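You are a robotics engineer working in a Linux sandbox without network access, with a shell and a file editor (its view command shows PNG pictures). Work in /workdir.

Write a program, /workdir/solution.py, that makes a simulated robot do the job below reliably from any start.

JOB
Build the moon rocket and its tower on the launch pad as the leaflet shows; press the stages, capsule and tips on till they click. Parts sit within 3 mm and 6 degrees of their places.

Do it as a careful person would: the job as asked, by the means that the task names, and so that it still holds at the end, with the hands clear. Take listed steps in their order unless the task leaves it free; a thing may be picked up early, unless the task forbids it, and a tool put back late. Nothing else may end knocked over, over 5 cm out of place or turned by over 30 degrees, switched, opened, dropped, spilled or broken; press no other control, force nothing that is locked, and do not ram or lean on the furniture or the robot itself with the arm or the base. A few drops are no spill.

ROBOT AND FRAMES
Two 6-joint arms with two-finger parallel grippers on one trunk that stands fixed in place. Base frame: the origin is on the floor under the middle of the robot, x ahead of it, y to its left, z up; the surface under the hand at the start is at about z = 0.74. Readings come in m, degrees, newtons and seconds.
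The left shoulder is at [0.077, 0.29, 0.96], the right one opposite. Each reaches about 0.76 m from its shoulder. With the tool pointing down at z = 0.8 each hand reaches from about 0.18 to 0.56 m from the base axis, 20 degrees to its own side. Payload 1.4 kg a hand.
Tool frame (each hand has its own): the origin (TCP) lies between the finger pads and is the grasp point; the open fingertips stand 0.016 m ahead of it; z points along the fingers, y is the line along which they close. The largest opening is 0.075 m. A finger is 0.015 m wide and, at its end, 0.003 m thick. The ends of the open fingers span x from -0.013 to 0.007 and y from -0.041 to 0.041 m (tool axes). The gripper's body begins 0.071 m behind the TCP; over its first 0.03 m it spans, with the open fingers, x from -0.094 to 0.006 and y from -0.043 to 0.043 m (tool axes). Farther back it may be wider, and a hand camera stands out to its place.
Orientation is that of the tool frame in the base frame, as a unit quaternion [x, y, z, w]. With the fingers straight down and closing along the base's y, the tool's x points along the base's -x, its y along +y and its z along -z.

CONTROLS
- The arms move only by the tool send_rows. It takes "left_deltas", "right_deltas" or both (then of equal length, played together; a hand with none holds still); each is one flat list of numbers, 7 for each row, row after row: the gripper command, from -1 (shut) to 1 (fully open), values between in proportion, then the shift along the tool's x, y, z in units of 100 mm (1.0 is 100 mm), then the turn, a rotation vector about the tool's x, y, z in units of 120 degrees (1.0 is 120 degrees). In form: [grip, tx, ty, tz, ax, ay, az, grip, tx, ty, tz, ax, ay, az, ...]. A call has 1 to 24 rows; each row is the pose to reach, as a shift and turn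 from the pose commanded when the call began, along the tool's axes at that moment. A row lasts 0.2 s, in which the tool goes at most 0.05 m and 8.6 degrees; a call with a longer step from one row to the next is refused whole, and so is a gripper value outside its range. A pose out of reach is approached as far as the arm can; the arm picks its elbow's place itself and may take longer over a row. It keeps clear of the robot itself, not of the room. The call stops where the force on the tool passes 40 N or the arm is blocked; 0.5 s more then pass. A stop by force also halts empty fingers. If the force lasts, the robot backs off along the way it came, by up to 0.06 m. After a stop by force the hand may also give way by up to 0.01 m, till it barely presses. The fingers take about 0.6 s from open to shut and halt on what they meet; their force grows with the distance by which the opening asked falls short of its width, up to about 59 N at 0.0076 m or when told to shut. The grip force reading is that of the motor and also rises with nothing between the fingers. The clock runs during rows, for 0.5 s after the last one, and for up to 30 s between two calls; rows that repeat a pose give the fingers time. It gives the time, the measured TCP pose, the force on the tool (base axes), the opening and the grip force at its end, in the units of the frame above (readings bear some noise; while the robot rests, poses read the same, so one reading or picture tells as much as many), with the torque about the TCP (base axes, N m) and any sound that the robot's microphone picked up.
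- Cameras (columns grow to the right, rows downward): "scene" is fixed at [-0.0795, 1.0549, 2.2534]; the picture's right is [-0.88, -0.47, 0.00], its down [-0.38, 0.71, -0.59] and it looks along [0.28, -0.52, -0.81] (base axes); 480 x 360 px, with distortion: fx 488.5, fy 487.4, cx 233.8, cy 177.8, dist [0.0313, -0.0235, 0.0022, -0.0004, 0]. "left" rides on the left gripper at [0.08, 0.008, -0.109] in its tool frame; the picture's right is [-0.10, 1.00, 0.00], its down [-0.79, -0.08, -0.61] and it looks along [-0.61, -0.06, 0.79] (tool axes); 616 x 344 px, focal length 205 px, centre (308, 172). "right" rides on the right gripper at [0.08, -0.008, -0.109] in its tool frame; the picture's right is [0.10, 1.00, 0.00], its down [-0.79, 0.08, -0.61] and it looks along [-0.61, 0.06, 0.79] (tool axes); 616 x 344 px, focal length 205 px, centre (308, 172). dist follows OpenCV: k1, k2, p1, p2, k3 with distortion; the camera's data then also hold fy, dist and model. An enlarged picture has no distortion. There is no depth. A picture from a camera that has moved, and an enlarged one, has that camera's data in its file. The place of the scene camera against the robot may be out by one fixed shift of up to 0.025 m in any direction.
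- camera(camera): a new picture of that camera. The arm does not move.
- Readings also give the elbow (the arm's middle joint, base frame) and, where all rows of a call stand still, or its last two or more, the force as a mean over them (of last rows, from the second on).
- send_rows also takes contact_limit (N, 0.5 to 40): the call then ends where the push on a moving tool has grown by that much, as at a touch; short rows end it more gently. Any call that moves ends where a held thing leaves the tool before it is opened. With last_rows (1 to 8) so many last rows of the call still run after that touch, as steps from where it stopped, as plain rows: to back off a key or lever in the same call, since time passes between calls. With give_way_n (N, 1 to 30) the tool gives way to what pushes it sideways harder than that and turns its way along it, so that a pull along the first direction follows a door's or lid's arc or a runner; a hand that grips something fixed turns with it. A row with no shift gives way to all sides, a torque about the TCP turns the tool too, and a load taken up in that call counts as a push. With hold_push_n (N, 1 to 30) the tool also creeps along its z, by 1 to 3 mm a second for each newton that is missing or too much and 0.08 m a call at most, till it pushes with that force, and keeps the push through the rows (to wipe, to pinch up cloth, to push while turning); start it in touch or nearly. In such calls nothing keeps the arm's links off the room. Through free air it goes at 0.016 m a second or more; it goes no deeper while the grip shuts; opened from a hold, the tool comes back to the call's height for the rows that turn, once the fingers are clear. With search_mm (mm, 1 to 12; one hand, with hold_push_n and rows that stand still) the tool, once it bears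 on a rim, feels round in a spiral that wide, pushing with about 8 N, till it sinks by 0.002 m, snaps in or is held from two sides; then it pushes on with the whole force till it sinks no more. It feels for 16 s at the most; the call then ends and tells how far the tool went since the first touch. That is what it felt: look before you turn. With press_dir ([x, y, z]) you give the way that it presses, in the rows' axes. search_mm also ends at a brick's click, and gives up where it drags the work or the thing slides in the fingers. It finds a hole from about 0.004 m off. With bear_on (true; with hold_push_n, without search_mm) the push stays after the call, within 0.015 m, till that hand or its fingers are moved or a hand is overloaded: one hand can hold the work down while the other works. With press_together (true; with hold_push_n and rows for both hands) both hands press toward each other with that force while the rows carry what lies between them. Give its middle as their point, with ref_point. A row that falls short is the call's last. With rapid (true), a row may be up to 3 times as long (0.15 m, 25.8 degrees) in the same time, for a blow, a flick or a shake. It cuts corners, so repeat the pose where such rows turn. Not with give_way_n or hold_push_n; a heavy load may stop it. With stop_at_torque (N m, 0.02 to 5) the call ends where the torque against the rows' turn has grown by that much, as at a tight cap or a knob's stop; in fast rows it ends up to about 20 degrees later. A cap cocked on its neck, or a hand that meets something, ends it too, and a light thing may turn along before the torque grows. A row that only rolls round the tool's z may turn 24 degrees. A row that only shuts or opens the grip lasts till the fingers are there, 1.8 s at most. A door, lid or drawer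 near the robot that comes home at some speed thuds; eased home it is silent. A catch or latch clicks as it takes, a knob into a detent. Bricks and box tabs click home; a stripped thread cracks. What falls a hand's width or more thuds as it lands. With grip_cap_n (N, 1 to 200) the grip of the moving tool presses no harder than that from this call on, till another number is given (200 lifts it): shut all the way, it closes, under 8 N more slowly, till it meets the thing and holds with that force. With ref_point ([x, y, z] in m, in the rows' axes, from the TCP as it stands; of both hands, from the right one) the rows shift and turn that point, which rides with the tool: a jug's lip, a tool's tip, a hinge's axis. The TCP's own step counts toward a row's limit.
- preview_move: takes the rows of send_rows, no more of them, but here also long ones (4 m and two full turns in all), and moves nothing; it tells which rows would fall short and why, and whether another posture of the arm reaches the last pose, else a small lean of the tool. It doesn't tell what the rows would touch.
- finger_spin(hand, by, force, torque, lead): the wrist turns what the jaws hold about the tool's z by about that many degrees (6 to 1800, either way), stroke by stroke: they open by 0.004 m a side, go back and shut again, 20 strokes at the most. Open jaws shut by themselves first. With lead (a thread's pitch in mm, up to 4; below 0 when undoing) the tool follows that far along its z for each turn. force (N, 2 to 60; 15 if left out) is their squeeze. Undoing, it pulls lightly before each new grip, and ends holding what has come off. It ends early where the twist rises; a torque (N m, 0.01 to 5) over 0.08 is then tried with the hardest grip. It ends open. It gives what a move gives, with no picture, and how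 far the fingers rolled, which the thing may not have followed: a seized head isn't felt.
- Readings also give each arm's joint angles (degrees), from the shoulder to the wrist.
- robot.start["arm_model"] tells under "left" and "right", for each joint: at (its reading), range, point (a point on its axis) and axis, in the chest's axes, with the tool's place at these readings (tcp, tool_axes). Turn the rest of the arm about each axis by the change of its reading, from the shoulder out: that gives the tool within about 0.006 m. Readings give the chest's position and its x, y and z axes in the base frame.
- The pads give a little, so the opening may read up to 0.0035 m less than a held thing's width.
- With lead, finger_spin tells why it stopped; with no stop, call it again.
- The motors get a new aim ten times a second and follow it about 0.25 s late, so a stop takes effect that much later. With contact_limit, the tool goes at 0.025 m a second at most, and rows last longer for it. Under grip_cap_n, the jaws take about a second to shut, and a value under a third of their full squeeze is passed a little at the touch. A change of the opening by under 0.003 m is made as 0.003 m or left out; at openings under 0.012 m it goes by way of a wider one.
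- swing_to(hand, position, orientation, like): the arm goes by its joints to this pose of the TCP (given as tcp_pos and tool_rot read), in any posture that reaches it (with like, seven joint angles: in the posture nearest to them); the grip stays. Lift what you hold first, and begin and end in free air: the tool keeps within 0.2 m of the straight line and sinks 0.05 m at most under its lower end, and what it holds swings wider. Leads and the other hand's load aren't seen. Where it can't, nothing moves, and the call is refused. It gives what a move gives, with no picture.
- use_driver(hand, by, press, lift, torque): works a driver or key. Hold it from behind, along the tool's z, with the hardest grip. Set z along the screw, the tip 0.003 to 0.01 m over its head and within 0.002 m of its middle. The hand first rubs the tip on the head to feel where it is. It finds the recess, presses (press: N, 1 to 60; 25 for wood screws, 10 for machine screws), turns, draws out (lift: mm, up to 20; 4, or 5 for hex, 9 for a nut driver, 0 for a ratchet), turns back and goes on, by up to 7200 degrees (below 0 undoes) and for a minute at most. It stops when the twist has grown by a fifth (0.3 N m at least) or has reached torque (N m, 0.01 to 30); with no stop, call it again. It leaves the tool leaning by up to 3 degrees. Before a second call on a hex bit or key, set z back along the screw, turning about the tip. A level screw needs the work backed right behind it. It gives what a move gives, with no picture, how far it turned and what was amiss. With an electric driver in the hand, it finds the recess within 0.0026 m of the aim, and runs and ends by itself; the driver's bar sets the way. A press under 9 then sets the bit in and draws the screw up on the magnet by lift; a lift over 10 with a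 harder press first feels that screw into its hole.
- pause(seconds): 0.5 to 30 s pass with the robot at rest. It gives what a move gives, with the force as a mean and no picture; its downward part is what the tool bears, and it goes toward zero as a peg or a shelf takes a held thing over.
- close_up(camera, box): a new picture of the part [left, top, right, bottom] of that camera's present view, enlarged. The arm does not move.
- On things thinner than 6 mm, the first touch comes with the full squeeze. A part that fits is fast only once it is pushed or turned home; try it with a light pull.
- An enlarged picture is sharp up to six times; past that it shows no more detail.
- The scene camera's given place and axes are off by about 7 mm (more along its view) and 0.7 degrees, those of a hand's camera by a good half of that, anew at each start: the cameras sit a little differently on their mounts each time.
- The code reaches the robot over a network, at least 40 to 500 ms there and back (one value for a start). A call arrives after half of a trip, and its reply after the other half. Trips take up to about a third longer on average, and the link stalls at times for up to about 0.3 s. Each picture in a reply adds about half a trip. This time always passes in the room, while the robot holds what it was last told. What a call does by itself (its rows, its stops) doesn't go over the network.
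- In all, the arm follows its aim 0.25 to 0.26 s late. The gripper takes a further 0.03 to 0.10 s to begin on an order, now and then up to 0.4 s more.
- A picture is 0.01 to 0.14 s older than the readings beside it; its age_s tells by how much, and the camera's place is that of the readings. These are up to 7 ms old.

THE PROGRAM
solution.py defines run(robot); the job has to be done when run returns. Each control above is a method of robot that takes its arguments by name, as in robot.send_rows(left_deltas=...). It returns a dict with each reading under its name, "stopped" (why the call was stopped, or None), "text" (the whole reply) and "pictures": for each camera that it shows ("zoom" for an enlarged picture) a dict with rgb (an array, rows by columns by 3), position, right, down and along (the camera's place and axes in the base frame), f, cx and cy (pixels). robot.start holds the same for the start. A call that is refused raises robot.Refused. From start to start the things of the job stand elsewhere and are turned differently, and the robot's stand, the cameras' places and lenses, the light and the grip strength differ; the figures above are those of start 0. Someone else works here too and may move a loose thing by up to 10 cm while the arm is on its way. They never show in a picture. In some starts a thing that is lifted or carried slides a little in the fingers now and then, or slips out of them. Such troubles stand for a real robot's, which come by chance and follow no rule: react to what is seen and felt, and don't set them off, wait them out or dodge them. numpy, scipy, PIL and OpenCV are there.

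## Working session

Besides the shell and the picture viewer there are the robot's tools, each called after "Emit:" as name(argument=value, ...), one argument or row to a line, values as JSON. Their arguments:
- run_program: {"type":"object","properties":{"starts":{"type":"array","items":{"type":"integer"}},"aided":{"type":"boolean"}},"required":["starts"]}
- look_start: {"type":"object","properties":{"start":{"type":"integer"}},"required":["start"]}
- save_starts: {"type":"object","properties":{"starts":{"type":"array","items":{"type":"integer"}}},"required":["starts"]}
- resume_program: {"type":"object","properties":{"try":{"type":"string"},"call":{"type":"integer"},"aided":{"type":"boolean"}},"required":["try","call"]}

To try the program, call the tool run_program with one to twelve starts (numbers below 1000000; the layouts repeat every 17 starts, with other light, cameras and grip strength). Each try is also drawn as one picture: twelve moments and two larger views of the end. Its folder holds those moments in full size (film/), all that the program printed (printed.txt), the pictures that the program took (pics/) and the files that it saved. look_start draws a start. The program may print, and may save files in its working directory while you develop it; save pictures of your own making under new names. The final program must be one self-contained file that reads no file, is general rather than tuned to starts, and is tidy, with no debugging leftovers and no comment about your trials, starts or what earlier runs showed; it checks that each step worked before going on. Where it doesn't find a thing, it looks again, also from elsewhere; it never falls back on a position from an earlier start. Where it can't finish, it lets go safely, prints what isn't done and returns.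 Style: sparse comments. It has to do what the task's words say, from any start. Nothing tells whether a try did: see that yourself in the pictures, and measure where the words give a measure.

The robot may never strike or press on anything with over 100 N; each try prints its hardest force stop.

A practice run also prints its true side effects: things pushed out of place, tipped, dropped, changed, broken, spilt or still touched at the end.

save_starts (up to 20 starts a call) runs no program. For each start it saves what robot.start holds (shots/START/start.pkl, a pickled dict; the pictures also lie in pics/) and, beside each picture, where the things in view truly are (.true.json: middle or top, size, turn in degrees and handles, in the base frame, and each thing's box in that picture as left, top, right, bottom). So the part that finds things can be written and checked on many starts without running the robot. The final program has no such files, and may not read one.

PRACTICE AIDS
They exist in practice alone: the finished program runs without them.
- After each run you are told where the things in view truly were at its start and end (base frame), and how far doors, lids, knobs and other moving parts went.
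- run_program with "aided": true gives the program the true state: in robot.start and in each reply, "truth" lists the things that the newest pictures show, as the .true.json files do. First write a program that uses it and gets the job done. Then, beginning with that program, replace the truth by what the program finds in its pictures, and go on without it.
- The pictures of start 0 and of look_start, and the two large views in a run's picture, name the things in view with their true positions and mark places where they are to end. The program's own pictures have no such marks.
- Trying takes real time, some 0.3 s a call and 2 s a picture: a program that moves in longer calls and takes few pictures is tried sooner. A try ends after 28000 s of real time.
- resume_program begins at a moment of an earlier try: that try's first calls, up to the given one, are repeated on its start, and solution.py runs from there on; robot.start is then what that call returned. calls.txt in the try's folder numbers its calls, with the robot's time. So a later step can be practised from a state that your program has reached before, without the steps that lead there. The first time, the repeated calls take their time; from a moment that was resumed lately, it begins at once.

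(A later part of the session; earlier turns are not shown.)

```bash
cd /workdir/dev; cat job.py
```

```text
from plan import *
from contextlib import contextmanager

SURVEY = {'left': [[15, 0, 100, 70, -10, 35], [-40, 20, 80, 80, -30, 105], [25, 30, 65, 80, -10, 100],
                   [20, 30, 60, 80, 0, -40], [30, 25, 80, 75, 35, -100], [-20, -15, 110, 55, 0, -80]],
          'right': [[10, 5, 95, 75, -15, 10], [5, -5, 115, 60, -35, 100], [45, -5, 115, 20, 10, 100],
                    [15, 20, 75, 80, 10, -30], [35, 30, 70, 80, 25, -95], [5, 25, 75, 70, 5, -80]]}
AROUND = np.array([EX, -EX, EY, -EY, EZ, -EZ])
ASKEW = [*0.005 * AROUND[:5], *(np.r_[0.003 * EZ, rad(angle) * axis] for angle in (10, 20) for axis in AROUND[:4])]
ELBOW_ROOM = Shape().lathe([(100, 0), (100, 13)]).done()
PARK = {'left': rad([50, -20, 115, 50, 0, 0]), 'right': rad([-12, -25, 120, 55, 0, 0])}


class Step:
    """A step of the leaflet, in mm: the seat on the pad, how deep the part goes on and from how high it comes down."""

    def __init__(self, kind, seat, entry, rise, host):
        self.kind, self.host, self.clicks = kind, host, kind in LEDGES
        self.seat, self.entry, self.rise = turn(2, rad(seat[3])) @ shift(*np.array(seat[:3]) * MM), entry * MM, rise * MM


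STEPS = [Step(TAIL, (0, 0, 0, 0), 10.5, 40, PAD),
         *(Step(FIN, (0, 36, 0, yaw), 30, 55, TAIL) for yaw in (0, 180)),
         *(Step(BOOSTER, (36, 0, 0, yaw), 11.4, 65, PAD) for yaw in (0, 180)),
         Step(FIRST, (0, 0, 38, 0), 10, 115, TAIL),
         Step(YOKE, (0, 0, 122, 0), 26, 50, FIRST),
         *(Step(TIP, (x, y, 126, 0), 11, 50, BOOSTER) for x, y in PINS),
         Step(SECOND, (0, 0, 136, 0), 12, 45, FIRST),
         Step(CAPSULE, (0, 0, 182, 0), 9, 35, SECOND),
         Step(SPIKE, (0, 0, 209, 0), 7, 30, CAPSULE),
         Step(TOWER, (*SOCKET, 0, 0), 13.6, 40, PAD)]


class Thing:
    def __init__(self, kind, T):
        self.kind, self.T, self.step = kind, T, None
        self.lost, self.sought = True, False

    def points(self):
        return apply(self.T, self.kind.skin)


def alike(kind, T, like):
    """Of the poses in which the part looks as it does at T, the one nearest to the other pose."""
    D = inv(T) @ like
    angle = np.arctan2(D[1, 0] - D[0, 1], D[0, 0] + D[1, 1])
    return T @ turn(2, angle - wrap(angle, 2 * np.pi / kind.fold) if kind.fold else angle)


def arm_body(arm, q):
    body, around = Shape(), unit([p for p in product((-1, 0, 1), repeat=3) if any(p)])
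    for P, radii in ((hand_points(arm.tool(q), OPEN), HAND[:, 3]), (limb_points(arm, q), LIMB_RADII)):
        P = (P[:, None] + radii[:, None, None] * around).reshape(-1, 3)
        body.solid(P[np.argmax(P @ around.T, 0)] / MM)
    return body.done(), np.eye(4)


def scatter(arm, attempt):
    """Offsets in a spiral; it is drawn out along the view, where the foot of a long part is least certain."""
    across = unit(arm.tool()[:3, 1] * (1, 1, 0))
    along = np.cross(across, EZ) * np.sign(np.cross(across, EZ) @ (arm.tool() @ (arm.hold - arm.eye))[:3, 3])
    angle = 2.4 * (attempt - 1)
    return np.sqrt(attempt) * ((0.0005 + 0.014 * norm(arm.hold[:3, 3])) * np.cos(angle) * along + 0.0006 * np.sin(angle) * across)


class Job:
    def __init__(self, robot):
        self.arms = [Arm(robot, hand) for hand in BASE]
        self.things = [Thing(kind, shift(0.45, 0.1, MAT_Z)) for kind in KIT]
        self.pad, self.room, self.step, self.last = self.things[0], None, None, None

    # Knowing where things are

    def survey(self):
        self.arms[1].follow([PARK['right']])
        views, corner = [], None
        for arm in self.arms:
            stops = []
            for q in SURVEY[arm.hand]:
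                arm.follow([rad(q)])
                tiles = arm.tiles()
                stops.append((arm.q, arm.play, tiles))
            arm.follow([PARK[arm.hand]])
            seen = arm.calibrate(stops)
            own = mat_corner(seen)
            corner = own if corner is None else corner
            arm.shift_frame(corner - own)
            views += [v.posed(shift(*(corner - own)) @ v.T) for v in seen]
        self.room = Room(corner)
        self.room.find_leaflet(views)
        self.room.find_cloth(views)
        for thing in self.search(views, np.zeros(2), 1):
            if thing.kind in STANDS:
                self.room.fixtures.append((STANDS[thing.kind], thing.T))

    def search(self, views, centre, radius, level=None):
        known = self.bodies(*self.assembly()) if self.pad.lost else self.bodies()
        found, search = [], Search(self.room, views, centre - radius, centre + radius, known, level)
        for kind, fit in search.find([t.kind for t in self.things if t.lost]):
            thing = min((t for t in self.things if t.lost and t.kind is kind), key=lambda t: norm((t.T - fit.T)[:2, 3]))
            if thing is self.pad:
                self.move_pad(kind.resting(fit.T, self.room))
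            thing.T, thing.lost, thing.sought = kind.resting(fit.T, self.room), False, False
            found.append(thing)
        return found

    def look_round(self, point, count=3):
        """Pictures of a place from several sides."""
        rng, choices, views, sides = np.random.default_rng(len(self.arms[0].cal.seen)), [], [], [EZ * -1]
        for arm in self.arms:
            qs = rng.uniform(rad([-80, -25, 50, -20, -50, -110]), rad([80, 50, 130, 80, 50, 110]), (20000, 6))
            C = arm.cal.camera(qs)
            away, local = C[:, :3, 3] - point, apply(inv(C), point[None])[:, 0]
            good = norm(unit(local) - (0, -0.35, 0.94), axis=1) < 0.3
            good &= (np.abs(norm(away, axis=1) - 0.27) < 0.06) & (unit(away)[:, 2] > 0.6) & (leeway(arm.hand, qs) > rad(5))
            qs, away = qs[good][:150], away[good][:150]
            free = self.space(arm).along(arm, qs) > 0.025 if len(qs) else []
            choices += [(arm, q, side) for q, side in zip(qs[free], unit(away[free]))]
        while choices and len(sides) <= count:
            arm, q, side = choices.pop(int(np.argmax([norm(c[2] - sides, axis=1).min() + c[2][2] for c in choices])))
            self.clear_way(arm)
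            if self.space(arm).route(arm, q) is not None:
                self.go(arm, q, OPEN)
                views += arm.recalibrate(arm.tiles())
                sides.append(side)
        return views

    def seek(self, thing):
        """Looks for a lost thing: round its last place, then all over the table."""
        patches = [(*(self.room.low + (0.16, y)), MAT_Z) for y in (0.05, 0.28, 0.52, 0.75)]
        last, views = np.r_[thing.T[:2, 3], np.clip(thing.T[2, 3] - 0.08, MAT_Z, 0.86)], []
        for point in [last] + sorted(np.array(patches), key=lambda p: norm(p - last)):
            fresh = self.look_round(point)
            fit = self.measure(thing, views_of(thing.points(), fresh), 0.004, 0.002, ASKEW * self.perched(thing, self.step))
            if self.perched(thing, self.step) and fit.score > thing.kind.need + 0.1 and fit.count > 40:
                thing.T, thing.lost = fit.T, False
                return
            for other in self.things:
                if not other.lost and not other.step and norm((other.T[:3, 3] - point)[:2]) < 0.16:
                    fit = self.measure(other, views_of(other.points(), fresh), 0.004, 0.002)
                    other.lost = fit.count > 80 and fit.score < 0.7 * other.kind.need
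            views += fresh
            self.search(views, point[:2], 0.2 if point is last else 0.3)
            for support in self.assembly():
                if thing.lost and not self.pad.lost and support.kind in (PAD, YOKE) and norm((support.T[:3, 3] - point)[:2]) < 0.3:
                    self.search(views, support.T[:2, 3], support.kind.shape.radius, support.T[2, 3] + 0.004 * (support.kind is YOKE))
            if not thing.lost:
                return
        thing.sought = True

    def bodies(self, *skip):
        return [(t.kind.shape, t.T) for t in self.things if t not in skip and not t.lost]

    def screens(self, *skip):
        return [(shape, T, -0.001) for shape, T in (*self.bodies(*skip), *self.room.fixtures)]

    def assembly(self):
        return [t for t in self.things if t.step or t is self.pad]

    def move_pad(self, T):
        change = T @ inv(self.pad.T)
        for thing in self.assembly():
            thing.T = change @ thing.T

    def measure(self, thing, views, reach, loose, steps=()):
        if not views:
            return Fit(thing.T, 0.0, 0, None)
        spread = (loose, loose, 0.0008, 0.03, 0.03, 30 * loose)
        enough = 0.65 if thing.kind is TOWER else thing.kind.need + 0.1
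        return fit_round(thing.kind.shape, thing.T, enough, steps, views, spread, reach, self.screens(thing))

    def sight(self, arm, thing, reach, loose):
        """Takes a close look at a part that is to be picked up."""
        fit = self.measure(thing, [arm.look(thing.points(), 2000 * reach + 4)], reach, loose, reach * AROUND[:4])
        if fit.score < thing.kind.need or fit.count < 15:
            thing.lost = True
            raise Setback('the %s is not where it was' % thing.kind.name)
        thing.T = alike(thing.kind, fit.T, thing.T)

    def sight_pad(self, arm):
        """The pad's pose as the arm sees it from where it is."""
        built = self.assembly()
        group = Group([(t.kind.shape, inv(self.pad.T) @ t.T) for t in built], np.zeros(3))
        views = arm.recalibrate([arm.look(np.vstack([t.points() for t in built]), 12)])
        screens = self.screens(arm.held, *built) + [(arm.held.kind.shape, arm.tool() @ arm.hold, -0.002)]
        fit = fit_round(group, self.pad.T, 0.42, 0.008 * AROUND, views, (0.004, 0.004, 0.002, 0.008, 0.008, 0.03), 0.008, screens, 500)
        if fit.score < 0.3:
            self.pad.lost = fit.count > 100
            raise Setback('the pad is not where it was')
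        self.move_pad(fit.T)
        return fit.T

    def sight_host(self, arm, step, goal, fresh):
        """The part's seat, from a close look at what it goes on."""
        thing, kind = arm.held, step.kind
        host = min((t for t in self.assembly() if t.kind is step.host), key=lambda t: norm((t.T - goal)[:2, 3]))
        nominal = self.pad.T @ (host.step.seat if host.step else np.eye(4))
        around = apply(shift(z=step.entry) @ goal, kind.skin[kind.skin[:, 2] < 0.02] * (1.6, 1.6, 0))
        shown = [kind.skin] if kind.shape.high[2] < 0.1 else [kind.skin, kind.skin[kind.skin[:, 2] < 0.05]]
        views = [arm.look(np.vstack([apply(arm.tool() @ arm.hold, P), around, around - 0.02 * EZ]), 14) for P in shown]
        self.assure_hold(arm, views, fresh)
        held = [(kind.shape, arm.tool() @ arm.hold, -0.001)]
        spread = (0.0012, 0.0012, 0.0004, 0.005, 0.005, 0.03 if host.step else 0.005)
        fit = fit_pose(host.kind.shape, host.T, views, spread, 0.003, self.screens(thing, host) + held)
        return alike(host.kind, fit.T, nominal) @ inv(nominal) @ goal

    def check_hold(self, arm, views=None, fresh=False):
        """Measures how the part sits in the fingers, where it may have slid; a change within the picture's doubt is left out."""
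        views = views or [arm.look(apply(arm.tool() @ arm.hold, arm.held.kind.skin), 18)]
        kind, T, screens = arm.held.kind, arm.tool(), self.screens(arm.held)
        skew = 0.008 if kind is TOWER else 0.03
        spread = np.array([0.0015, 0.0005, 0.0015, skew, 0.06, skew])
        fit = first = fit_pose(kind.shape, T @ arm.hold, views, spread, 0.004, screens, axes=T[:3, :3])
        down = unit(T[2, :3] * (-1, 0, -1))
        slides = [down * s for s in np.arange(0, min(0.031, 0.01 + 0.4 * kind.shape.radius), 0.005)]
        gain = min(0.12, (first.count + 1) ** -0.5)
        for angles, enough in (((0,), 0.88), ((8, -8, 16, -16, 28, -28), 0.7)):
            for angle, slide in product(rad(angles), slides + [*0.006 * AROUND[[0, 1, 4]]]) if fit.score < enough else ():
                guess = T @ shift(*slide) @ turn(1, angle) @ arm.hold
                other = fit_pose(kind.shape, guess, views, 2.5 * spread, 0.005, screens, axes=T[:3, :3])
                fit = other if other.score > max(fit.score, first.score + gain) and other.count > 0.5 * first.count else fit
        if fit.score < 0.8 * kind.need:
            return False
        found, middle = alike(kind, fit.T, T @ arm.hold), shift(*kind.shape.middle)
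        change = gap(T @ arm.hold @ middle, found @ middle)
        if fresh or change @ np.linalg.solve(fit.cov, change) > 9:
            arm.hold = inv(T) @ found
        return True

    def assure_hold(self, arm, views=None, fresh=False):
        if not self.check_hold(arm, views, fresh):
            raise Setback('the %s has shifted in the fingers' % arm.held.kind.name)

    # Moving through the room

    def robot_bodies(self, arm, parked=False):
        return [(TRUNK, arm.cal.base())] + [arm_body(a, PARK[a.hand] if parked else a.q) for a in self.arms if a is not arm]

    def space(self, arm, *skip, parked=False, ghosts=()):
        robot = self.robot_bodies(arm, parked) if arm else []
        return Space(self.room, [*self.bodies(*skip), *self.room.fixtures, *self.room.leaflet, *robot, *ghosts])

    def go(self, arm, goal, opening=None):
        """Through free air to the joint angles or the pose."""
        goal = arm.joints(goal) if goal.ndim > 1 else goal
        arm.opening = opening or arm.opening
        way = None if np.isnan(goal).any() else self.space(arm, arm.held).route(arm, goal)
        if way is None:
            raise Setback('there is no free way for the %s hand' % arm.hand)
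        if not arm.travel(way):
            raise Setback('the %s hand was stopped: %s' % (arm.hand, arm.stopped))

    def clear_way(self, arm=None):
        for other in self.arms:
            if other is not arm and np.abs(other.q - PARK[other.hand]).max() > rad(5):
                self.go(other, PARK[other.hand])

    def planner(self, thing, holds=HOLDS, skip=(), ghosts=()):
        spaces = {None: self.space(None, thing, *skip, ghosts=ghosts)}
        for arm in self.arms:
            spaces[arm] = self.space(arm, thing, *skip, parked=True, ghosts=ghosts)
            spaces[arm, 'robot'] = Space(self.room, self.robot_bodies(arm, True))
        return Planner(self.arms, holds[thing.kind], spaces)

    # Handling parts

    def widest(self, thing, T, width, gaps):
        """The opening that leaves the fingers most room on both their sides."""
        openings = np.minimum(width + 2 * np.array(gaps), OPEN)
        space = self.space(None, thing)
        free = np.min([space.hand(np.tile(T @ shift(z=-back), (len(gaps), 1, 1)), openings, floor=4) for back in (0, 0.01, 0.025)], 0)
        return openings[np.argmax(np.minimum(free, (openings - width) / 2))]

    @contextmanager
    def approach(self, thing, move, opening):
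        """Brings the hand up to the part by sight and gives the pose to take; backs off after a setback."""
        arm, thing.T = move.arm, move.start
        self.go(arm, thing.T @ move.H @ shift(z=-BACK), opening)
        arm.recalibrate([arm.picture(arm.pixels(apply(thing.T, thing.kind.shape.middle)), 2.0)])
        self.sight(arm, thing, 0.006, 0.004)
        try:
            arm.reach(thing.T @ move.H @ shift(z=-0.02), 0.012)
            self.sight(arm, thing, 0.003, 0.002)
            yield thing.T @ move.H
        except Setback:
            arm.line(thing.T @ move.H @ shift(z=-BACK), 0.012)
            raise

    def pick(self, thing, move):
        arm, kind = move.arm, thing.kind
        opening = self.widest(thing, move.start @ move.H, move.width, (0.002, 0.003, 0.004, 0.006, 0.008, 0.01))
        with self.approach(thing, move, opening) as grasp:
            arm.reach(grasp @ shift(z=-0.008), 0.006)
            arm.reach(grasp, 0.004)
            arm.settle(grasp, 0.0018)
            arm.grip(0)
            if not max(0.002, move.width - 0.005) < arm.width < move.width + 0.003:
                arm.grip(opening)
                raise Setback('the fingers closed beside the ' + kind.name)
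        arm.held, arm.hold = thing, inv(arm.tool()) @ thing.T
        arm.hold = shift(y=(inv(move.H) - arm.hold)[1, 3]) @ arm.hold
        lift = LIFT + self.step.entry * self.perched(thing, self.step)
        arm.line(shift(z=lift) @ grasp, 0.008)
        arm.line(shift(z=lift + 0.01) @ grasp @ shift(z=-0.025))
        self.assure_hold(arm, fresh=True)

    def let_go(self, arm):
        thing, T = arm.held, arm.tool()
        thing.T, arm.held = T @ arm.hold, None
        arm.grip(self.widest(thing, T, arm.width + 0.002, (0.002, 0.003, 0.004, 0.006)), 3)

    def back_off(self, arm):
        arm.line(arm.tool() @ shift(z=-BACK), 0.012)

    def set_down(self, move):
        arm, thing = move.arm, move.arm.held
        end = alike(thing.kind, move.end, move.end @ move.H @ arm.hold) @ inv(arm.hold)
        self.go(arm, shift(z=LIFT + 0.01) @ end @ shift(z=-0.025))
        arm.recalibrate([arm.picture(arm.pixels(apply(move.end, thing.kind.shape.middle)), 2.0)])
        seen = self.check_hold(arm)
        if seen:
            end = alike(thing.kind, move.end, end @ arm.hold) @ inv(arm.hold)
            if self.space(None, thing).hand(end[None], arm.width + 0.001, floor=1)[0] < -0.003 or not joint_room(arm.joints(end)) > 0:
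                raise Setback('the %s cannot be set down as it sits in the fingers' % thing.kind.name)
            arm.line(shift(z=0.007) @ end, 0.008)
            arm.line(shift(z=-0.002) @ end, 0.003, free=False)
        else:
            arm.feel_down(end, 0.028)
        self.let_go(arm)
        thing.T, thing.lost = shift(*(thing.T[:3, 3] - move.end[:3, 3]) * (1, 1, 0)) @ move.rest, not seen
        self.back_off(arm)

    def free_hands(self):
        for arm in self.arms:
            if arm.held:
                move = self.planner(arm.held).way_out(arm)
                if move is None:
                    spot = shift(*self.planner(arm.held).spots(1)[0] - (arm.tool() @ arm.hold)[:3, 3]) @ arm.tool()
                    lowest = min(*apply(spot @ arm.hold, arm.held.kind.skin)[:, 2], *hand_points(spot, arm.width)[:, 2] - HAND[:, 3])
                    end = shift(z=MAT_Z + 0.002 - lowest) @ spot @ arm.hold
                    move = Move(arm, inv(arm.hold), arm.width, None, end, end, 0)
                self.set_down(move)

    def lower(self, arm, aim, step):
        """Feeds the part down, wiggling it where it sticks. True once it is in."""
        def height():
            return (arm.tool() @ arm.hold - aim)[2, 3]
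        end = aim @ inv(arm.hold)
        while height() > (0.5 * step.entry if step.clicks else 0.0015):
            before = height()
            enough = max(before - 0.003, 0.0015)
            arm.line(shift(z=max(before - 0.008, -0.003)) @ end, 0.003, free=False)
            if height() > enough:
                if step.kind is TOWER and height() > 0.6 * step.entry:
                    return False
                ahead = unit(np.r_[(aim - arm.tool() @ arm.hold)[:2, 3], 0])
                sways = [ahead, ahead, np.cross(EZ, ahead), -ahead, -ahead, np.cross(ahead, EZ), ahead, 0, 0]
                arm.push(shift(z=height() - 0.003) @ end, [2.2 * sway - 2.5 * EZ for sway in sways])
                if height() > enough:
                    if height() > min(0.006, 0.35 * step.entry):
                        return False
                    break
        if step.kind in (BOOSTER, TOWER):
            self.check_hold(arm)
        return norm((arm.tool() @ arm.hold - aim)[:2, 3]) < 0.011 and -0.007 < height() < 0.5 * step.entry + 0.001

    def press(self, arm, T, point, forces, opening=None):
        """Presses harder and harder till the part clicks or the hand gives way, then eases off."""
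        for force in forces:
            ramp = (force - 2.5, force - 1, force, force) if force < 22 else (force - 5, force - 1.5, force, force, force, force - 6, 15)
            firm = arm.push(T, np.outer(ramp, -EZ), point)
            if not firm or self.clicked() or norm(gap(T, arm.tool())[:3]) > 0.005 + 0.0005 * ramp[-1]:
                break
        if firm and force > 5:
            firm = arm.push(T, np.outer(np.linspace(ramp[-1], 3, int(ramp[-1] / 4) + 2)[1:], -EZ), point)
        arm.push(T if firm else arm.tool(), np.zeros((2, 3)), point, opening)

    def press_home(self, thing, move):
        """Presses a part that sits on its seat with the fingertips on its ledge, where they cannot slide."""
        arm = move.arm
        with self.approach(thing, move, move.width + 0.008) as T:
            arm.reach(shift(z=0.004) @ T, 0.005)
            arm.settle(shift(z=0.004) @ T, 0.0015)
            arm.grip(move.width, 3)
            arm.line(T, 0.002, free=False)
            self.press(arm, T, apply(T, 0.016 * EZ), (4, 10, 16, 20, 24, 27, 30, 33, 36), move.width + 0.006)
        self.back_off(arm)
        if not self.clicked():
            raise Setback('the %s has not clicked' % thing.kind.name)

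    def seat(self, step, move):
        arm, thing, kind = move.arm, move.arm.held, step.kind
        spin = inv(self.pad.T @ step.seat) @ alike(kind, move.end, move.end @ move.H @ arm.hold)
        berth = shift(y=0.003 * (kind is FIN))
        self.go(arm, shift(z=step.rise) @ self.pad.T @ step.seat @ spin @ berth @ inv(arm.hold))
        self.assure_hold(arm)
        goal = self.sight_pad(arm) @ step.seat @ spin
        end = goal @ inv(arm.hold)
        if not joint_room(arm.joints(end)) > 0 or self.space(None, thing).hand(end[None], arm.width + 0.001)[0] < -0.0025:
            raise Setback('the %s cannot be put on as it sits in the fingers' % kind.name)
        arm.settle(shift(z=step.rise) @ goal @ berth @ inv(arm.hold), 0.002)
        try:
            arm.reach(shift(z=step.entry + 0.009) @ goal @ berth @ inv(arm.hold), 0.008)
            for attempt in range(10):
                aim = self.sight_host(arm, step, goal, attempt > 2)
                trial = shift(*scatter(arm, attempt)) @ aim
                arm.line(shift(z=step.entry + 0.003) @ trial @ inv(arm.hold), 0.004)
                if self.lower(arm, trial, step):
                    break
                arm.line(shift(z=step.entry + 0.009 - (arm.tool() @ arm.hold - aim)[2, 3]) @ arm.tool(), 0.005, free=False)
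            else:
                raise Setback('the %s does not go on' % kind.name)
            end = shift(*(arm.tool() @ arm.hold - aim)[:2, 3] / 2) @ aim @ inv(arm.hold)
            self.press(arm, end, aim[:3, 3], (5, 10, 14) if step.clicks else (4,))
        except Setback:
            arm.line(shift(z=step.rise - (arm.tool() @ arm.hold - goal)[2, 3]) @ arm.tool(), 0.008)
            raise
        self.let_go(arm)
        thing.T = aim
        self.back_off(arm)
        self.confirm(arm, thing, step)

    def confirm(self, arm, thing, step):
        """Checks that the part has stayed on its seat; one that has not clicked yet is left to be pressed home."""
        aim = thing.T
        views, spread = [arm.look(thing.points(), 18)], (0.002,) * 3 + (0.04,) * 3
        fit = fit_round(thing.kind.shape, aim, 0.5, ASKEW * (not self.clicked()), views, spread, 0.004, self.screens(thing))
        if not self.clicked() and fit.score < 0.5 and fit.count > 15:
            thing.lost = True
            raise Setback('the %s has not stayed on' % thing.kind.name)
        thing.T = fit.T
        if self.home(thing, step, aim):
            thing.T, thing.step = moved(aim, gap(aim, fit.T) * (1, 1, 0, 0, 0, 1)), step
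        elif not (step.clicks and self.perched(thing, step, square=True)):
            raise Setback('the %s sits askew' % thing.kind.name)

    # The job

    def clicked(self):
        return any(arm.clicked for arm in self.arms)

    def perched(self, thing, step, square=False):
        """Whether the part is on the step's seat, home or not; square: so that it can be pressed home."""
        D = inv(self.pad.T @ step.seat) @ thing.T
        high, tilt = (0.6 * step.entry, 8) if square else (step.entry + 0.004, 25)
        return bool(norm(D[:2, 3]) < 0.007 and -0.005 < D[2, 3] < high and D[2, 2] > np.cos(rad(tilt)))

    def home(self, thing, step, seat):
        off = gap(seat, alike(thing.kind, thing.T, seat))
        return self.clicked() if step.clicks else off[2] < 0.003 and norm(off[:2]) < 0.004 and norm(off[3:5]) < rad(6)

    def loose(self, kinds=KIT[1:]):
        return [t for t in self.things if t.kind in kinds and not t.step and not t.lost]

    def put_by(self, thing, shunned, *ghosts):
        """A move to a spot from where the part gets to its seat when its turn comes."""
        step = [s for s in STEPS if s.kind is thing.kind][-1]
        planner = self.planner(thing, ghosts=[*self.built_by(step), *ghosts])
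        return planner.plan(thing.T, self.pad.T @ step.seat, step, shunned, self.planner(thing))

    def built_by(self, step):
        return [(s.kind.shape, self.pad.T @ s.seat) for s in STEPS[:STEPS.index(step)] if not any(t.step is s for t in self.things)]

    def fetch_early(self, shunned):
        """Moves for parts that the rocket would come to stand in the way of."""
        for thing in self.loose():
            step = [s for s in STEPS if s.kind is thing.kind][-1]
            gone = self.loose([s.kind for s in STEPS[:STEPS.index(step)]])
            later = self.planner(thing, skip=gone, ghosts=self.built_by(step)).access(thing.T)
            if later > 3.5 and later > self.planner(thing).access(thing.T) + 1.5:
                yield thing, self.put_by(thing, shunned)

    def make_room(self, thing, step, shunned):
        """Moves for neighbours that stand in the way of the part or of its seat."""
        for T, seated in ((thing.T, None), (self.pad.T @ step.seat, step)):
            cost = self.planner(thing).access(T, seated)
            near = sorted((t for t in self.loose() if t is not thing), key=lambda t: norm((t.T - T)[:2, 3]))
            for k, other in enumerate(near[:4] if cost > 4.5 else ()):
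                if max(self.planner(thing, skip=near[:k + 1]).access(T, seated), self.planner(other).access(other.T)) < cost - 2:
                    yield other, self.put_by(other, shunned, (ELBOW_ROOM, shift(*T[:2, 3], MAT_Z)))

    def options(self, step, shunned):
        """Parts and moves that bring the step on, the most fitting first; a move is None where there is no way."""
        parts = self.loose([step.kind])
        for thing in parts:
            if step.clicks and self.perched(thing, step, square=True) and sum(m.end is None for m in shunned[-4:]) < 4:
                yield thing, self.planner(thing, LEDGES).visit(thing.T, step, shunned)
        if step is STEPS[0] and len(shunned) < 3:
            yield from self.fetch_early(shunned)
        for thing in sorted(parts, key=lambda t: (t is not self.last, self.planner(t).access(t.T) > 4.5, norm((t.T - self.pad.T)[:2, 3]))):
            yield from self.make_room(thing, step, shunned)
            yield thing, self.planner(thing).plan(thing.T, self.pad.T @ step.seat, step, shunned)

    def advance(self, step, shunned):
        """One move of a part: to its seat, to a spot on the way or aside, or down on its seat."""
        self.free_hands()
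        for thing in self.things:
            if thing.lost and (not thing.sought or thing is self.pad or thing.kind is step.kind and not self.loose([step.kind])):
                self.seek(thing)
        if self.pad.lost or not self.loose([step.kind]):
            raise Impasse('the %s is nowhere to be seen' % (PAD if self.pad.lost else step.kind).name)
        for thing in self.loose([step.kind]):
            if self.perched(thing, step) and self.home(thing, step, self.pad.T @ step.seat):
                thing.T, thing.step = self.pad.T @ step.seat, step
                return
        thing, move = next((option for option in self.options(step, shunned) if option[1]), (None, None))
        if move is None:
            raise Impasse('the %s cannot be brought to its seat' % step.kind.name)
        self.last = thing
        shunned.append(move)
        self.clear_way(move.arm)
        if move.end is None:
            return self.press_home(thing, move)
        self.pick(thing, move)
        self.seat(step, move) if move.rest is None else self.set_down(move)
        shunned.pop()

    def do(self, step):
        self.step, shunned, tries = step, [], 0
        for arm in self.arms:
            arm.clicked = False
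        while not any(t.step is step for t in self.things):
            tries += 1
            if tries > 16:
                raise Impasse('the %s would not go on' % step.kind.name)
            try:
                self.advance(step, shunned)
            except Setback as why:
                print('%s; trying again' % why)

    def withdraw(self):
        """Sets down what is held and takes the hands clear."""
        for _ in range(4):
            try:
                self.free_hands()
                return self.clear_way()
            except (Setback, Impasse) as why:
                print(why)


def run(robot):
    job = Job(robot)
    try:
        job.survey()
        for step in STEPS:
            job.do(step)
    except Exception as why:
        print('Stopping: %s.' % why)
    if job.room:
        job.withdraw()
    undone = [step.kind.name for step in STEPS if not any(thing.step is step for thing in job.things)]
    print('Not put on: %s.' % ', '.join(undone) if undone else 'The rocket and its tower stand on the pad.')
```

```bash
cd /workdir/dev; cat parts.py; cat t57.py; diff old8/parts.py parts.py; diff old8/plan.py plan.py
```

```text
from shapes import *
from functools import lru_cache, reduce
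from itertools import product

UPWARD, DOWNWARD, OUTWARD = (0, 1), (0, -1), (1, 0)
PINS = [(x, y) for x in (-36, 36) for y in (-17, 17)]
SOCKET = (78, 50)


def square(x, y, half):
    return [(x - half, y - half), (x + half, y - half), (x + half, y + half), (x - half, y + half)]


def peg(radius, foot, top, chamfer):
    return [(radius, foot), (radius, top - chamfer), (radius - chamfer, top)]


def pad_shape():
    s = Shape().box(-99.4, 99.4, -74.7, 74.7, -15.4, 0).box(-11, 11, -5.1, 5.1, 0, 10.5).circle(28.1, 0, UPWARD)
    for at in PINS:
        s.lathe([(4, 0), (4, 11.4)], at)
    for y in (-66, 66):
        s.line((-99, y, 0), (99, y, 0), EZ)
    return s.prism(square(*SOCKET, 15.85), 2, 0, 13.6).loop(square(*SOCKET, 11.4), 13.6)


def tail_shape():
    def whole(P):
        return (np.abs(P[:, 0]) > 2.3) | (P[:, 2] < 18)
    s = Shape().lathe([(22, 0), (22, 48)], keep=whole).circle(22, 8, OUTWARD).circle(19.9, 48, UPWARD, keep=whole)
    for y in (-1, 1):
        for x in (-2.25, 2.25):
            s.line((x, y * 21.9, 18), (x, y * 21.9, 48), y * EY).line((x, y * 21.9, 48), (x, y * 19, 48), EZ, step=0.6)
        s.line((-2.25, y * 21.9, 18), (2.25, y * 21.9, 18), y * EY, step=1)
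    return s


def fin_shape():
    s = Shape().prism([(-13.1, 0), (26, 0), (26, 22.7), (-1.6, 55), (-13.1, 55)], 0, -2, 2)
    s.lathe([(4, 18), (4, 35)], (0, -22), keep=lambda P: P[:, 1] < -18.6).box(-2, 2, -19, -13, 18, 35, False)
    for x in (-1, 1):
        for z, n in ((18, -EZ), (35, EZ)):
            s.line((2 * x, -18.5, z), (2 * x, -13.1, z), x * EX, n, step=1)
    return s


def booster_shape():
    s = Shape()
    for y in (-17, 17):
        s.lathe([(11, 0), (7.5, 12), (12.5, 12), (12.5, 122), *peg(6, 122, 137, 1.5)], (0, y))
    return s.box(-2.5, 2.5, -5, 5, 30, 40, False).box(-2.5, 2.5, -5, 5, 92, 102, False)


def first_shape():
    s = Shape().lathe([(17.2, 0), (18.8, 1.6), (18.8, 10), (22, 10), (22, 84), *peg(12, 84, 110, 2)])
    return s.circle(22, 30.5, OUTWARD).circle(22, 37, OUTWARD)


def yoke_shape():
    s = Shape().lathe([(22, 0), (22, 14)]).hole(13.8, 14)
    for at in PINS:
        s.lathe([(12.5, 0), (12.5, 4)], at).hole(7.7, 4, at)
        s.solid([(*p, z) for k in (0.5, 0.72) for p in square(*k * np.array(at), 2.5) for z in (0, 4)])
    return s


def tip_shape():
    return Shape().lathe([(12.5, 0), (12.5, 13), (10.7, 21.2), (7, 29), (1.2, 35)]).circle(7.2, 0, DOWNWARD)


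def second_shape():
    s = Shape().lathe([(22, 0), (22, 14), (17.5, 26), (17.5, 46), *peg(8, 46, 55, 1)])
    return s.circle(17.5, 34, OUTWARD).circle(17.5, 38, OUTWARD).circle(13.2, 0, DOWNWARD)


def capsule_shape():
    return Shape().lathe([(17.5, 0), (17.5, 11), (7.5, 27), *peg(3.5, 27, 34, 1)])


def spike_shape():
    return Shape().lathe([(7.5, 0), (7.5, 16), (4, 21), (1, 31)], smooth=30).circle(4.5, 0, DOWNWARD)


def tower_shape():
    s, levels = Shape().box(-11, 11, -11, 11, 0, 170), np.linspace(17.2, 165.4, 9)
    zigzag = [(16 * (k % 2) - 8, -11, z) for k, z in enumerate(levels)]
    bars = [*zip(zigzag, zigzag[1:]), *(((-8, -11, z), (8, -11, z)) for z in levels[2:-1:2] - 0.5)]
    for T, bar in product([turn(2, rad(yaw)) @ shift(z=z) for yaw in (0, 90, 180, 270) for z in (0.1, 2.5)], bars):
        s.line(*apply(T, bar), -T[:3, 1], step=4)
    return s


FIN_STAND = Shape().box(-8.7, -2.9, -7.8, 26, 0, 10.2).box(2.9, 8.7, -7.8, 26, 0, 10.2).done()
MAT_PEGS = reduce(lambda s, at: s.lathe([(4, 0), (4, 9)], at), product((177, 212), (580, 670)), Shape()).done()
TOWER_STAND = Shape().box(-16, 16, -16, 16, 0, 13.5).done()

FINGER_OUTER = [(5.4, 2.9, 16), (6, 7.7, -12.5), (5.9, 25.5, -55)]
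FINGER_INNER = [(5.4, 1.2, 16), (-7.6, 1.2, 20.3), (-24.1, 1.2, 0), (-36.7, 1.5, -20), (-59.2, 4.2, -35)]


@lru_cache(8)
def gripper_shape(width):
    """The fingers as their own camera sees them, and the body behind them."""
    s = Shape().box(-95, 9, -width / MM / 2 - 30, width / MM / 2 + 30, -110, -60, False)
    for side in (-1, 1):
        outer, inner = ((np.array(line) + (0, width / MM / 2, 0)) * (1, side, 1) for line in (FINGER_OUTER, FINGER_INNER))
        for line in (outer, inner):
            for a, b in zip(line, line[1:]):
                s.line(a, b, EX, step=1.5 if a[2] > -5 else 3)
        face = np.c_[np.full(3, 6), np.full(3, side * width / MM / 2), outer[:, 2]]
        s.solid([*outer[:2], *face[:2], *inner[:3], (-30, side * width / MM / 2, -12)])
        s.solid([*outer[1:], *face[1:], *inner[2:], (-90, side * width / MM / 2, -62), outer[2] - (0, 0, 12)])
    return s.done()
from t25 import *
rng=np.random.default_rng(0)
print(len(HOLDS[FIN].H),(HOLDS[FIN].width>0.01).sum())
for s in map(int,sys.argv[1:]):
  for trial in range(3):
    job=fake(s); step=STEPS[1]; t=[t for t in job.things if t.kind is TAIL][0]; t.T,t.step=job.pad.T@STEPS[0].seat,STEPS[0]
    t=job.loose([FIN])[0]; sp=job.planner(t).spots(8); rest=FIN.rests[1+trial%2]
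    T=turn(2,rng.uniform(0,6.28))@rest@turn(2,rad(2.4*(1 if trial%2 else -1))); T=shift(*sp[rng.integers(len(sp))])@shift(z=-apply(T,FIN.shape.points)[:,2].min())@T
    t.T=T; txt='%d %s low %.1f %.1f'%(s,T[:2,3]*1000,(apply(T,[0,0.026,0.01])[2]-MAT_Z)*1000,(apply(T,[0,-0.022,0.025])[2]-MAT_Z)*1000); t0=time.time()
    for hop in range(4):
        m=job.planner(t).plan(t.T,job.pad.T@step.seat,step)
        if m is None: txt+=' FAIL'; break
        a=m.arm; T0,T1=m.start@m.H,m.end@m.H
        txt+=' %s%.1f(w%.0f %d,%d|e%.0f,%.0f)%s'%(a.hand[0].upper(),m.cost,m.width*1000,tilt(T0),tilt(T1),deg(a.joints(T0)[2]),deg(a.joints(T1)[2]),'' if m.rest is None else 'u' if m.rest[2,2]>.99 else 'l')
        if m.rest is None: break
        t.T=m.rest
    print(txt,'%.0fs'%(time.time()-t0),flush=True)
85c85,90
<     return Shape().box(-11, 11, -11, 11, 0, 170)
---
>     s, levels = Shape().box(-11, 11, -11, 11, 0, 170), np.linspace(17.2, 165.4, 9)
>     zigzag = [(16 * (k % 2) - 8, -11, z) for k, z in enumerate(levels)]
>     bars = [*zip(zigzag, zigzag[1:]), *(((-8, -11, z), (8, -11, z)) for z in levels[2:-1:2] - 0.5)]
>     for T, bar in product([turn(2, rad(yaw)) @ shift(z=z) for yaw in (0, 90, 180, 270) for z in (0.1, 2.5)], bars):
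>         s.line(*apply(T, bar), -T[:3, 1], step=4)
>     return s
110a111,113
>     def __add__(self, other):
>         return Holds(self.kind, [hold for holds in (self, other) for hold in zip(holds.H, holds.width, holds.cost)])
> 
150c153,154
<     gripping(FIN, [(0, y, 12, top, c, 4, (top - 18, top - 10), 0) for y, top in ((-2, 54), (6, 46), (14, 36)) for c in (0, 180)], 52.5),
---
>     gripping(FIN, [(0, y, 12, top, c, 4, (top - 18, top - 10), 0) for y, top in ((-2, 54), (6, 46), (14, 36)) for c in (0, 180)], 52.5)
>     + gripping(FIN, [(0, 0, 18, 22.7, c, 52, (20.3,), 2) for c in (90, 270)], 52.5, ((4, 14.5),)),
```

```bash
cd /workdir/dev; cat find.py
```

```text
from room import *

LEVELS = np.array([3, 12, 24, 42, 75, 115]) * MM
CELL = 0.003
AGREES = {GREY: np.float32([0, -0.8, 1, 0.7, 0.2, 0.2]), DARK: np.float32([0, -0.7, 0.8, 1, 0.2, 0.2]),
          RED: np.float32([0, -1, 0.2, 0.2, 1, 0.3]), GOLD: np.float32([0, -1, 0.1, 0.1, 0.1, 1])}


class Kind:
    """A sort of part. fold: how many turns about its axis look alike (0: all); tilts: how it can rest."""

    def __init__(self, name, shape, colour, fold, tilts):
        self.name, self.shape, self.colour, self.fold = name, shape.done(), colour, fold
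        shape.colour, self.need = colour, 0.28 + 0.3 * np.exp(-shape.radius / 0.03)
        self.rests = []
        for tilt in tilts:
            T = turn(1, rad(tilt)) @ shift(*-shape.middle)
            self.rests.append(shift(z=-apply(T, shape.points)[:, 2].min()) @ T)
        P = lattice((-shape.radius - 0.01,) * 2, (shape.radius + 0.01,) * 2, 0.002)
        P = np.concatenate([P.reshape(-1, 3) + EZ * z for z in LEVELS])
        rng = np.random.default_rng(0)
        self.patterns = []
        for rest in self.rests:
            d = shape.distance(apply(inv(rest), P))
            column = d.reshape(len(LEVELS), -1)
            above = np.minimum.accumulate(column[::-1])[::-1].ravel()
            self.patterns.append([rng.permutation(P[m])[:70] for m in (d < -0.0005, (above > 0.003) & (d < 0.007))])
        P = rng.uniform(shape.low, shape.high, (4000, 3))
        self.core = P[shape.distance(P) < -0.001][:200]
        P, skin = np.vstack([shape.points, shape.edges[:, :3], self.core]), []
        apart = norm(P - shape.middle, axis=1)
        for _ in range(70):
            skin.append(P[np.argmax(apart)])
            apart = np.minimum(apart, norm(P - skin[-1], axis=1))
        self.skin = np.array(skin)

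    def resting(self, T, room):
        """The pose, laid flat on the floor unless the part is near the mat's edge."""
        middle = apply(T, self.shape.middle)
        inset = room.inset(apply(T, self.shape.points))
        rest = min(self.rests, key=lambda rest: abs(np.arccos(rest[2, 2]) - np.arccos(T[2, 2].clip(-1, 1))))
        raised = apply(T, self.shape.points)[:, 2].min() > MAT_Z + 0.008
        odd = abs(np.arccos(rest[2, 2]) - np.arccos(T[2, 2].clip(-1, 1))) > rad(7) or self.fold == 1 and rest[2, 2] < 0.99
        if raised or odd or inset.min() < 0 < inset.max():
            return shift(z=max(0, np.max(room.floor(apply(T, self.skin), -0.003) - apply(T, self.skin)[:, 2]))) @ T
        along = T[:2, 0 if rest[2, 2] > 0.99 else 2]
        flat = shift(*middle[:2], room.floor(middle)) @ turn(2, np.arctan2(along[1], along[0])) @ rest
        return flat if rest[2, 2] > 0.99 or not self.fold or abs(T[2, 1]) < 0.12 else T

    def yaws(self, rest):
        upright = rest[2, 2] > 0.99
        span = 2 * np.pi / (self.fold if upright and self.fold else 1)
        step = min(0.35, 0.007 / self.shape.radius)
        return np.zeros(1) if upright and not self.fold else np.linspace(0, span, int(span / step) + 1, endpoint=False)


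PAD = Kind('launch pad', pad_shape(), GREY, 1, [0])
TOWER = Kind('launch tower', tower_shape(), RED, 4, [0, 90])
BOOSTER = Kind('booster pair', booster_shape(), GREY, 2, [0, 90])
FIRST = Kind('first stage', first_shape(), GREY, 0, [0, 90])
YOKE = Kind('yoke', yoke_shape(), GREY, 2, [0])
SECOND = Kind('second stage', second_shape(), GREY, 0, [0, 98, 112])
TAIL = Kind('tail unit', tail_shape(), DARK, 2, [0, 90])
FIN = Kind('fin', fin_shape(), RED, 1, [0, 90, -90])
CAPSULE = Kind('capsule', capsule_shape(), GOLD, 0, [0, 122])
TIP = Kind('booster tip', tip_shape(), RED, 0, [0, 101])
SPIKE = Kind('spike', spike_shape(), DARK, 0, [0, 90])
STANDS = {FIN: FIN_STAND, TOWER: TOWER_STAND}
KIT = [PAD, TOWER, BOOSTER, BOOSTER, FIRST, YOKE, SECOND, TAIL, FIN, FIN, CAPSULE, TIP, TIP, TIP, TIP, SPIKE]


def views_of(P, views, count=4):
    """The pictures that show most of the points largest, from so many camera places."""
    ranked = []
    for v in views:
        seen = v.sample(np.ones((v.h, v.w), bool), P)
        for shape, T, _ in v.near if seen.any() else ():
            seen &= ~shape.hides(apply(inv(T), P), apply(inv(T), v.T[:3, 3]))
        ranked.append((seen.mean() * v.f / norm(P.mean(0) - v.T[:3, 3]), seen, v))
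    ranked.sort(key=lambda r: -r[0])
    shown, out = {}, []
    for size, seen, v in ranked:
        place = tuple(np.round(v.T[:3, 3], 3))
        if size > 0.2 * ranked[0][0] and (seen & ~shown.get(place, np.False_)).mean() > 0.2 and (place in shown or len(shown) < count):
            shown[place] = seen | shown.get(place, False)
            out.append(v)
    return out


class EdgeMap:
    """Edge strength by direction round a point, at about a millimetre a pixel."""

    def __init__(self, view, point, radius):
        self.view, self.centre, self.half = view, view.project(point), int(radius / MM * 1.2) + 4
        self.zoom = view.f * MM / max(0.03, (point - view.T[:3, 3]) @ view.T[:3, 2])
        M = np.c_[np.eye(2) * self.zoom, self.centre - self.half * self.zoom]
        image = cv2.warpAffine(view.blurred(max(1, 1.2 * self.zoom)), M, (2 * self.half + 1,) * 2,
                               flags=cv2.INTER_LINEAR | cv2.WARP_INVERSE_MAP, borderMode=cv2.BORDER_REPLICATE)
        grad = np.stack(np.gradient(np.log(image + 18), axis=(0, 1))[::-1], -1)
        grad = grad * 2 - 1.2 * grad.mean(2, keepdims=True)
        z = ((grad[..., 0] + 1j * grad[..., 1]) ** 2).mean(2)
        power = np.abs(z) / (np.abs(z) + 0.05 ** 2)
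        self.maps = []
        for k in range(8):
            m = cv2.dilate(np.float32(power * np.maximum(0, np.cos(np.angle(z) - k * np.pi / 4)) ** 2), np.ones((2, 2)))
            self.maps.append(cv2.GaussianBlur(m, (0, 0), 0.8) - 0.6 * cv2.blur(m, (15, 15)))
        self.maps = np.array(self.maps)

    def match(self, shape, T, steps, others):
        """Summed edge strength under the outline for each shift of the pose, and the number of points."""
        P, D = visible_outline(shape, T, self.view, others, 50)
        W, middle = apply(T, P), apply(T, shape.middle)
        uv = self.view.project(W)
        along = self.view.project(W + 1e-4 * D @ T[:3, :3].T) - uv
        k = np.rint(np.arctan2(along[:, 0], -along[:, 1]) / (np.pi / 8)).astype(int) % 8
        at = (uv - self.centre + (self.view.project(middle + steps) - self.view.project(middle))[:, None]) / self.zoom
        u, v = np.moveaxis(np.rint(at + self.half).astype(int).clip(0, 2 * self.half), -1, 0)
        return self.maps[k, v, u].sum(1), len(P)


def slide(shape, poses, views, steps, others=()):
    """Each pose at the shift that lays it best on the edges, best first."""
    middles = np.array([apply(T, shape.middle) for T in poses])
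    radius = shape.radius + norm(steps, axis=1).max() + norm(middles - middles.mean(0), axis=1).max()
    maps, out = [EdgeMap(v, middles.mean(0), radius) for v in views], []
    for T in poses:
        sums, counts = zip(*[m.match(shape, T, steps, others) for m in maps])
        score = sum(sums) / (sum(counts) + 20)
        out.append((score.max(), shift(*steps[np.argmax(score)]) @ T))
    return [T for _, T in sorted(out, key=lambda o: -o[0])]


def overlap(kind, T, others):
    return max([(shape.distance(apply(inv(To) @ T, kind.core)) < -0.001).mean() for shape, To in others] + [0])


class Search:
    """Finds parts in a patch of the table: colours voted into cells propose poses, and edges settle them."""

    def __init__(self, room, views, low, high, known=(), level=None):
        self.room, self.views, self.known, self.level = room, views, list(known), level
        self.ground = lattice(np.maximum(low, room.table[0]), np.minimum(high, room.high + (0.13, 0.2)), CELL)
        self.ground[..., 2] = level or room.floor(self.ground)

    def screens(self):
        return [(shape, T, -0.0012) for shape, T in self.known]

    def label(self, view):
        """Up on the pad or the rocket, their own grey counts as the ground."""
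        if not self.level:
            return self.room.labels(view, self.known)
        labels = self.room.labels(view, [(shape, T) for shape, T in self.known if shape.colour != GREY])
        light, grey = view.blurred(2).max(2), labels == GREY
        usual = view.sample(light * grey, self.ground)
        labels[grey & (np.abs(light / np.median(np.r_[usual[usual > 0], 150]) - 1) < 0.15)] = GROUND
        return labels

    def vote(self):
        self.labels = {id(v): self.label(v) for v in self.views}
        self.votes = np.zeros((6, len(LEVELS)) + self.ground.shape[:2], np.float32)
        cells = np.ones(self.ground.shape[:2], bool)
        for level, z in enumerate(LEVELS):
            seen = np.array([v.sample(self.labels[id(v)], self.ground[cells] + EZ * z) for v in self.views])
            self.votes[:, level, cells] = [(seen == label).sum(0) for label in range(6)]
            if level == 0:
                cells = cv2.dilate(np.uint8(self.votes[2:, 0].sum(0) > self.votes[GROUND, 0]), np.ones((9, 9))) > 0
                self.votes[GROUND, 1:, ~cells] = 1

    def proposals(self, kind, count):
        seen, ground = self.votes[1:].sum(0), self.votes[GROUND] + 0.3 * self.votes[DARK]
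        inside = (np.tensordot(AGREES[kind.colour], self.votes, 1) + 0.1) / (seen + 0.6)
        outside = (np.minimum(seen, 1.5 * ground) + 0.3) / (seen + 0.6)
        likely = cv2.dilate(np.uint8(inside[:2].max(0) > 0.35), np.ones((11, 11) if kind.shape.holes else (3, 3))) > 0
        for shape, T in self.known:
            near = likely & (norm(self.ground - apply(T, shape.middle), axis=-1) < shape.radius + 0.02)
            likely[near] = shape.distance(apply(inv(T), self.ground[near] + EZ * 0.01)) > 0.004
        rim = int(kind.shape.radius / CELL) + 6
        maps = [np.pad(m, ((0, 0), (rim, rim), (rim, rim)), constant_values=c) for m, c in ((inside, 0), (outside, 0.6))]
        i, j = np.nonzero(likely)
        flat, found = np.ravel_multi_index((0 * i, i + rim, j + rim), maps[0].shape), []
        for rest, pattern in zip(kind.rests, kind.patterns):
            for yaw in kind.yaws(rest):
                cells, score = np.arange(len(flat)), 0
                for values, P, weight in zip(maps, pattern, (1, 0.8)):
                    u, v = np.rint(apply(turn(2, yaw), P)[:, :2] / CELL).astype(int).T
                    steps = (np.searchsorted(LEVELS, P[:, 2]) * values.shape[1] + u) * values.shape[2] + v
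                    mean = values.ravel()[flat[cells, None] + steps].mean(1)
                    cells, score = cells[mean > 0.1], (score + weight * mean)[mean > 0.1]
                found += [(score[k], self.ground[i[cells[k]], j[cells[k]]], yaw, rest) for k in np.argsort(-score)[:150]]
        found.sort(key=lambda f: -f[0])
        places, alive, spots = np.array([f[1] for f in found]), np.ones(len(found), bool), []
        while alive.any() and len(spots) < count:
            apart = norm(places - places[np.argmax(alive)], axis=1)
            poses = {}
            for _, at, yaw, rest in (found[k] for k in np.nonzero(apart < 0.008 + 0.3 * kind.shape.radius)[0]):
                poses.setdefault((id(rest), yaw), (at, yaw, rest))
            alive &= apart > 0.01 + 0.3 * kind.shape.radius
            spots.append([shift(*at) @ turn(2, yaw) @ rest for k, (at, yaw, rest) in enumerate(poses.values()) if k < 20 or yaw == 0])
        return spots

    def judge(self, kind, T, views):
        fit = fit_pose(kind.shape, T, views, (0.004, 0.004, 0.003, 0.12, 0.12, 0.2), 0.005, self.screens(), 200)
        seen = np.concatenate([v.sample(self.labels[id(v)], apply(fit.T, kind.core)) for v in views])
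        colour = AGREES[kind.colour][seen].clip(0).sum() / max((seen != NONE).sum(), 30)
        middle, lowest = apply(fit.T, kind.shape.middle), apply(fit.T, kind.shape.points)[:, 2].min()
        sound = (self.level or TABLE_Z) - 0.005 < lowest < (self.level or self.room.floor(middle, 0.03)) + 0.006
        sound &= overlap(kind, fit.T, self.known) < 0.1
        fit.margin = fit.score * min(1, colour / 0.55) * min(1, fit.count / 60) * sound - kind.need
        return fit

    def astride(self, kind, T):
        """The pose on the other level and tipped over the mat's edge, where that is near."""
        middle = apply(T, kind.shape.middle)
        if abs(self.room.inset(middle)) > 0.8 * kind.shape.radius or kind is PAD or self.level:
            return []
        out = unit([self.room.inset(middle - 1e-4 * e) - self.room.inset(middle) for e in np.eye(3)])
        foot = np.r_[middle[:2], self.room.floor(middle)]
        tipped = [pose(rotv(np.cross(EZ, out) * k * 0.004 / kind.shape.radius), (*foot[:2], TABLE_Z + 0.005)) for k in (1.5, 3)]
        return [P @ shift(*-foot) @ T for P in (*tipped, shift(*foot[:2], MAT_Z + TABLE_Z - foot[2]))]

    def settle(self, kind, poses):
        views = views_of(apply(poses[0], kind.core[:60]), self.views)
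        if not views:
            return None
        steps = lattice((-0.009,) * 2, (0.01,) * 2, 0.0015).reshape(-1, 3)
        poses = slide(kind.shape, poses, views, steps, self.screens())
        poses = poses[:3] + list({round(T[2, 2], 2): T for T in poses[:2:-1]}.values())
        poses = slide(kind.shape, poses + [P for T in poses for P in self.astride(kind, T)], views, steps, self.screens())
        best = max((self.judge(kind, T, views) for T in poses[:3]), key=lambda f: f.margin)
        middle = shift(*apply(best.T, kind.shape.middle))
        again = middle @ turn(2, [0, np.pi] if best.T[2, 2] < 0.9 else [0]) @ inv(middle) @ best.T
        return max(best, *(self.judge(kind, T, views) for T in again), key=lambda f: f.margin)

    def find(self, kinds):
        """Poses for as many of the kinds as can be found; the surest are taken first."""
        missing, found = list(kinds), []
        for sure, enough, count in ((0.2, 0.2, 2), (0.2, 0.15, 5), (0.15, 0, 10)):
            if missing:
                self.vote()
            for kind in dict.fromkeys(missing):
                fits = []
                for poses in self.proposals(kind, count + 2 * (missing.count(kind) - 1)):
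                    if kind in missing and overlap(kind, poses[0], self.known) < 0.3:
                        fits += filter(None, [self.settle(kind, poses)])
                        self.accept(kind, fits, sure, missing, found)
                self.accept(kind, fits, enough, missing, found)
        return found

    def accept(self, kind, fits, margin, missing, found):
        for fit in sorted(fits, key=lambda f: -f.margin):
            if kind in missing and fit.margin > margin and overlap(kind, fit.T, self.known) < 0.1:
                missing.remove(kind)
                found.append((kind, fit))
                self.known.append((kind.shape, fit.T))
```

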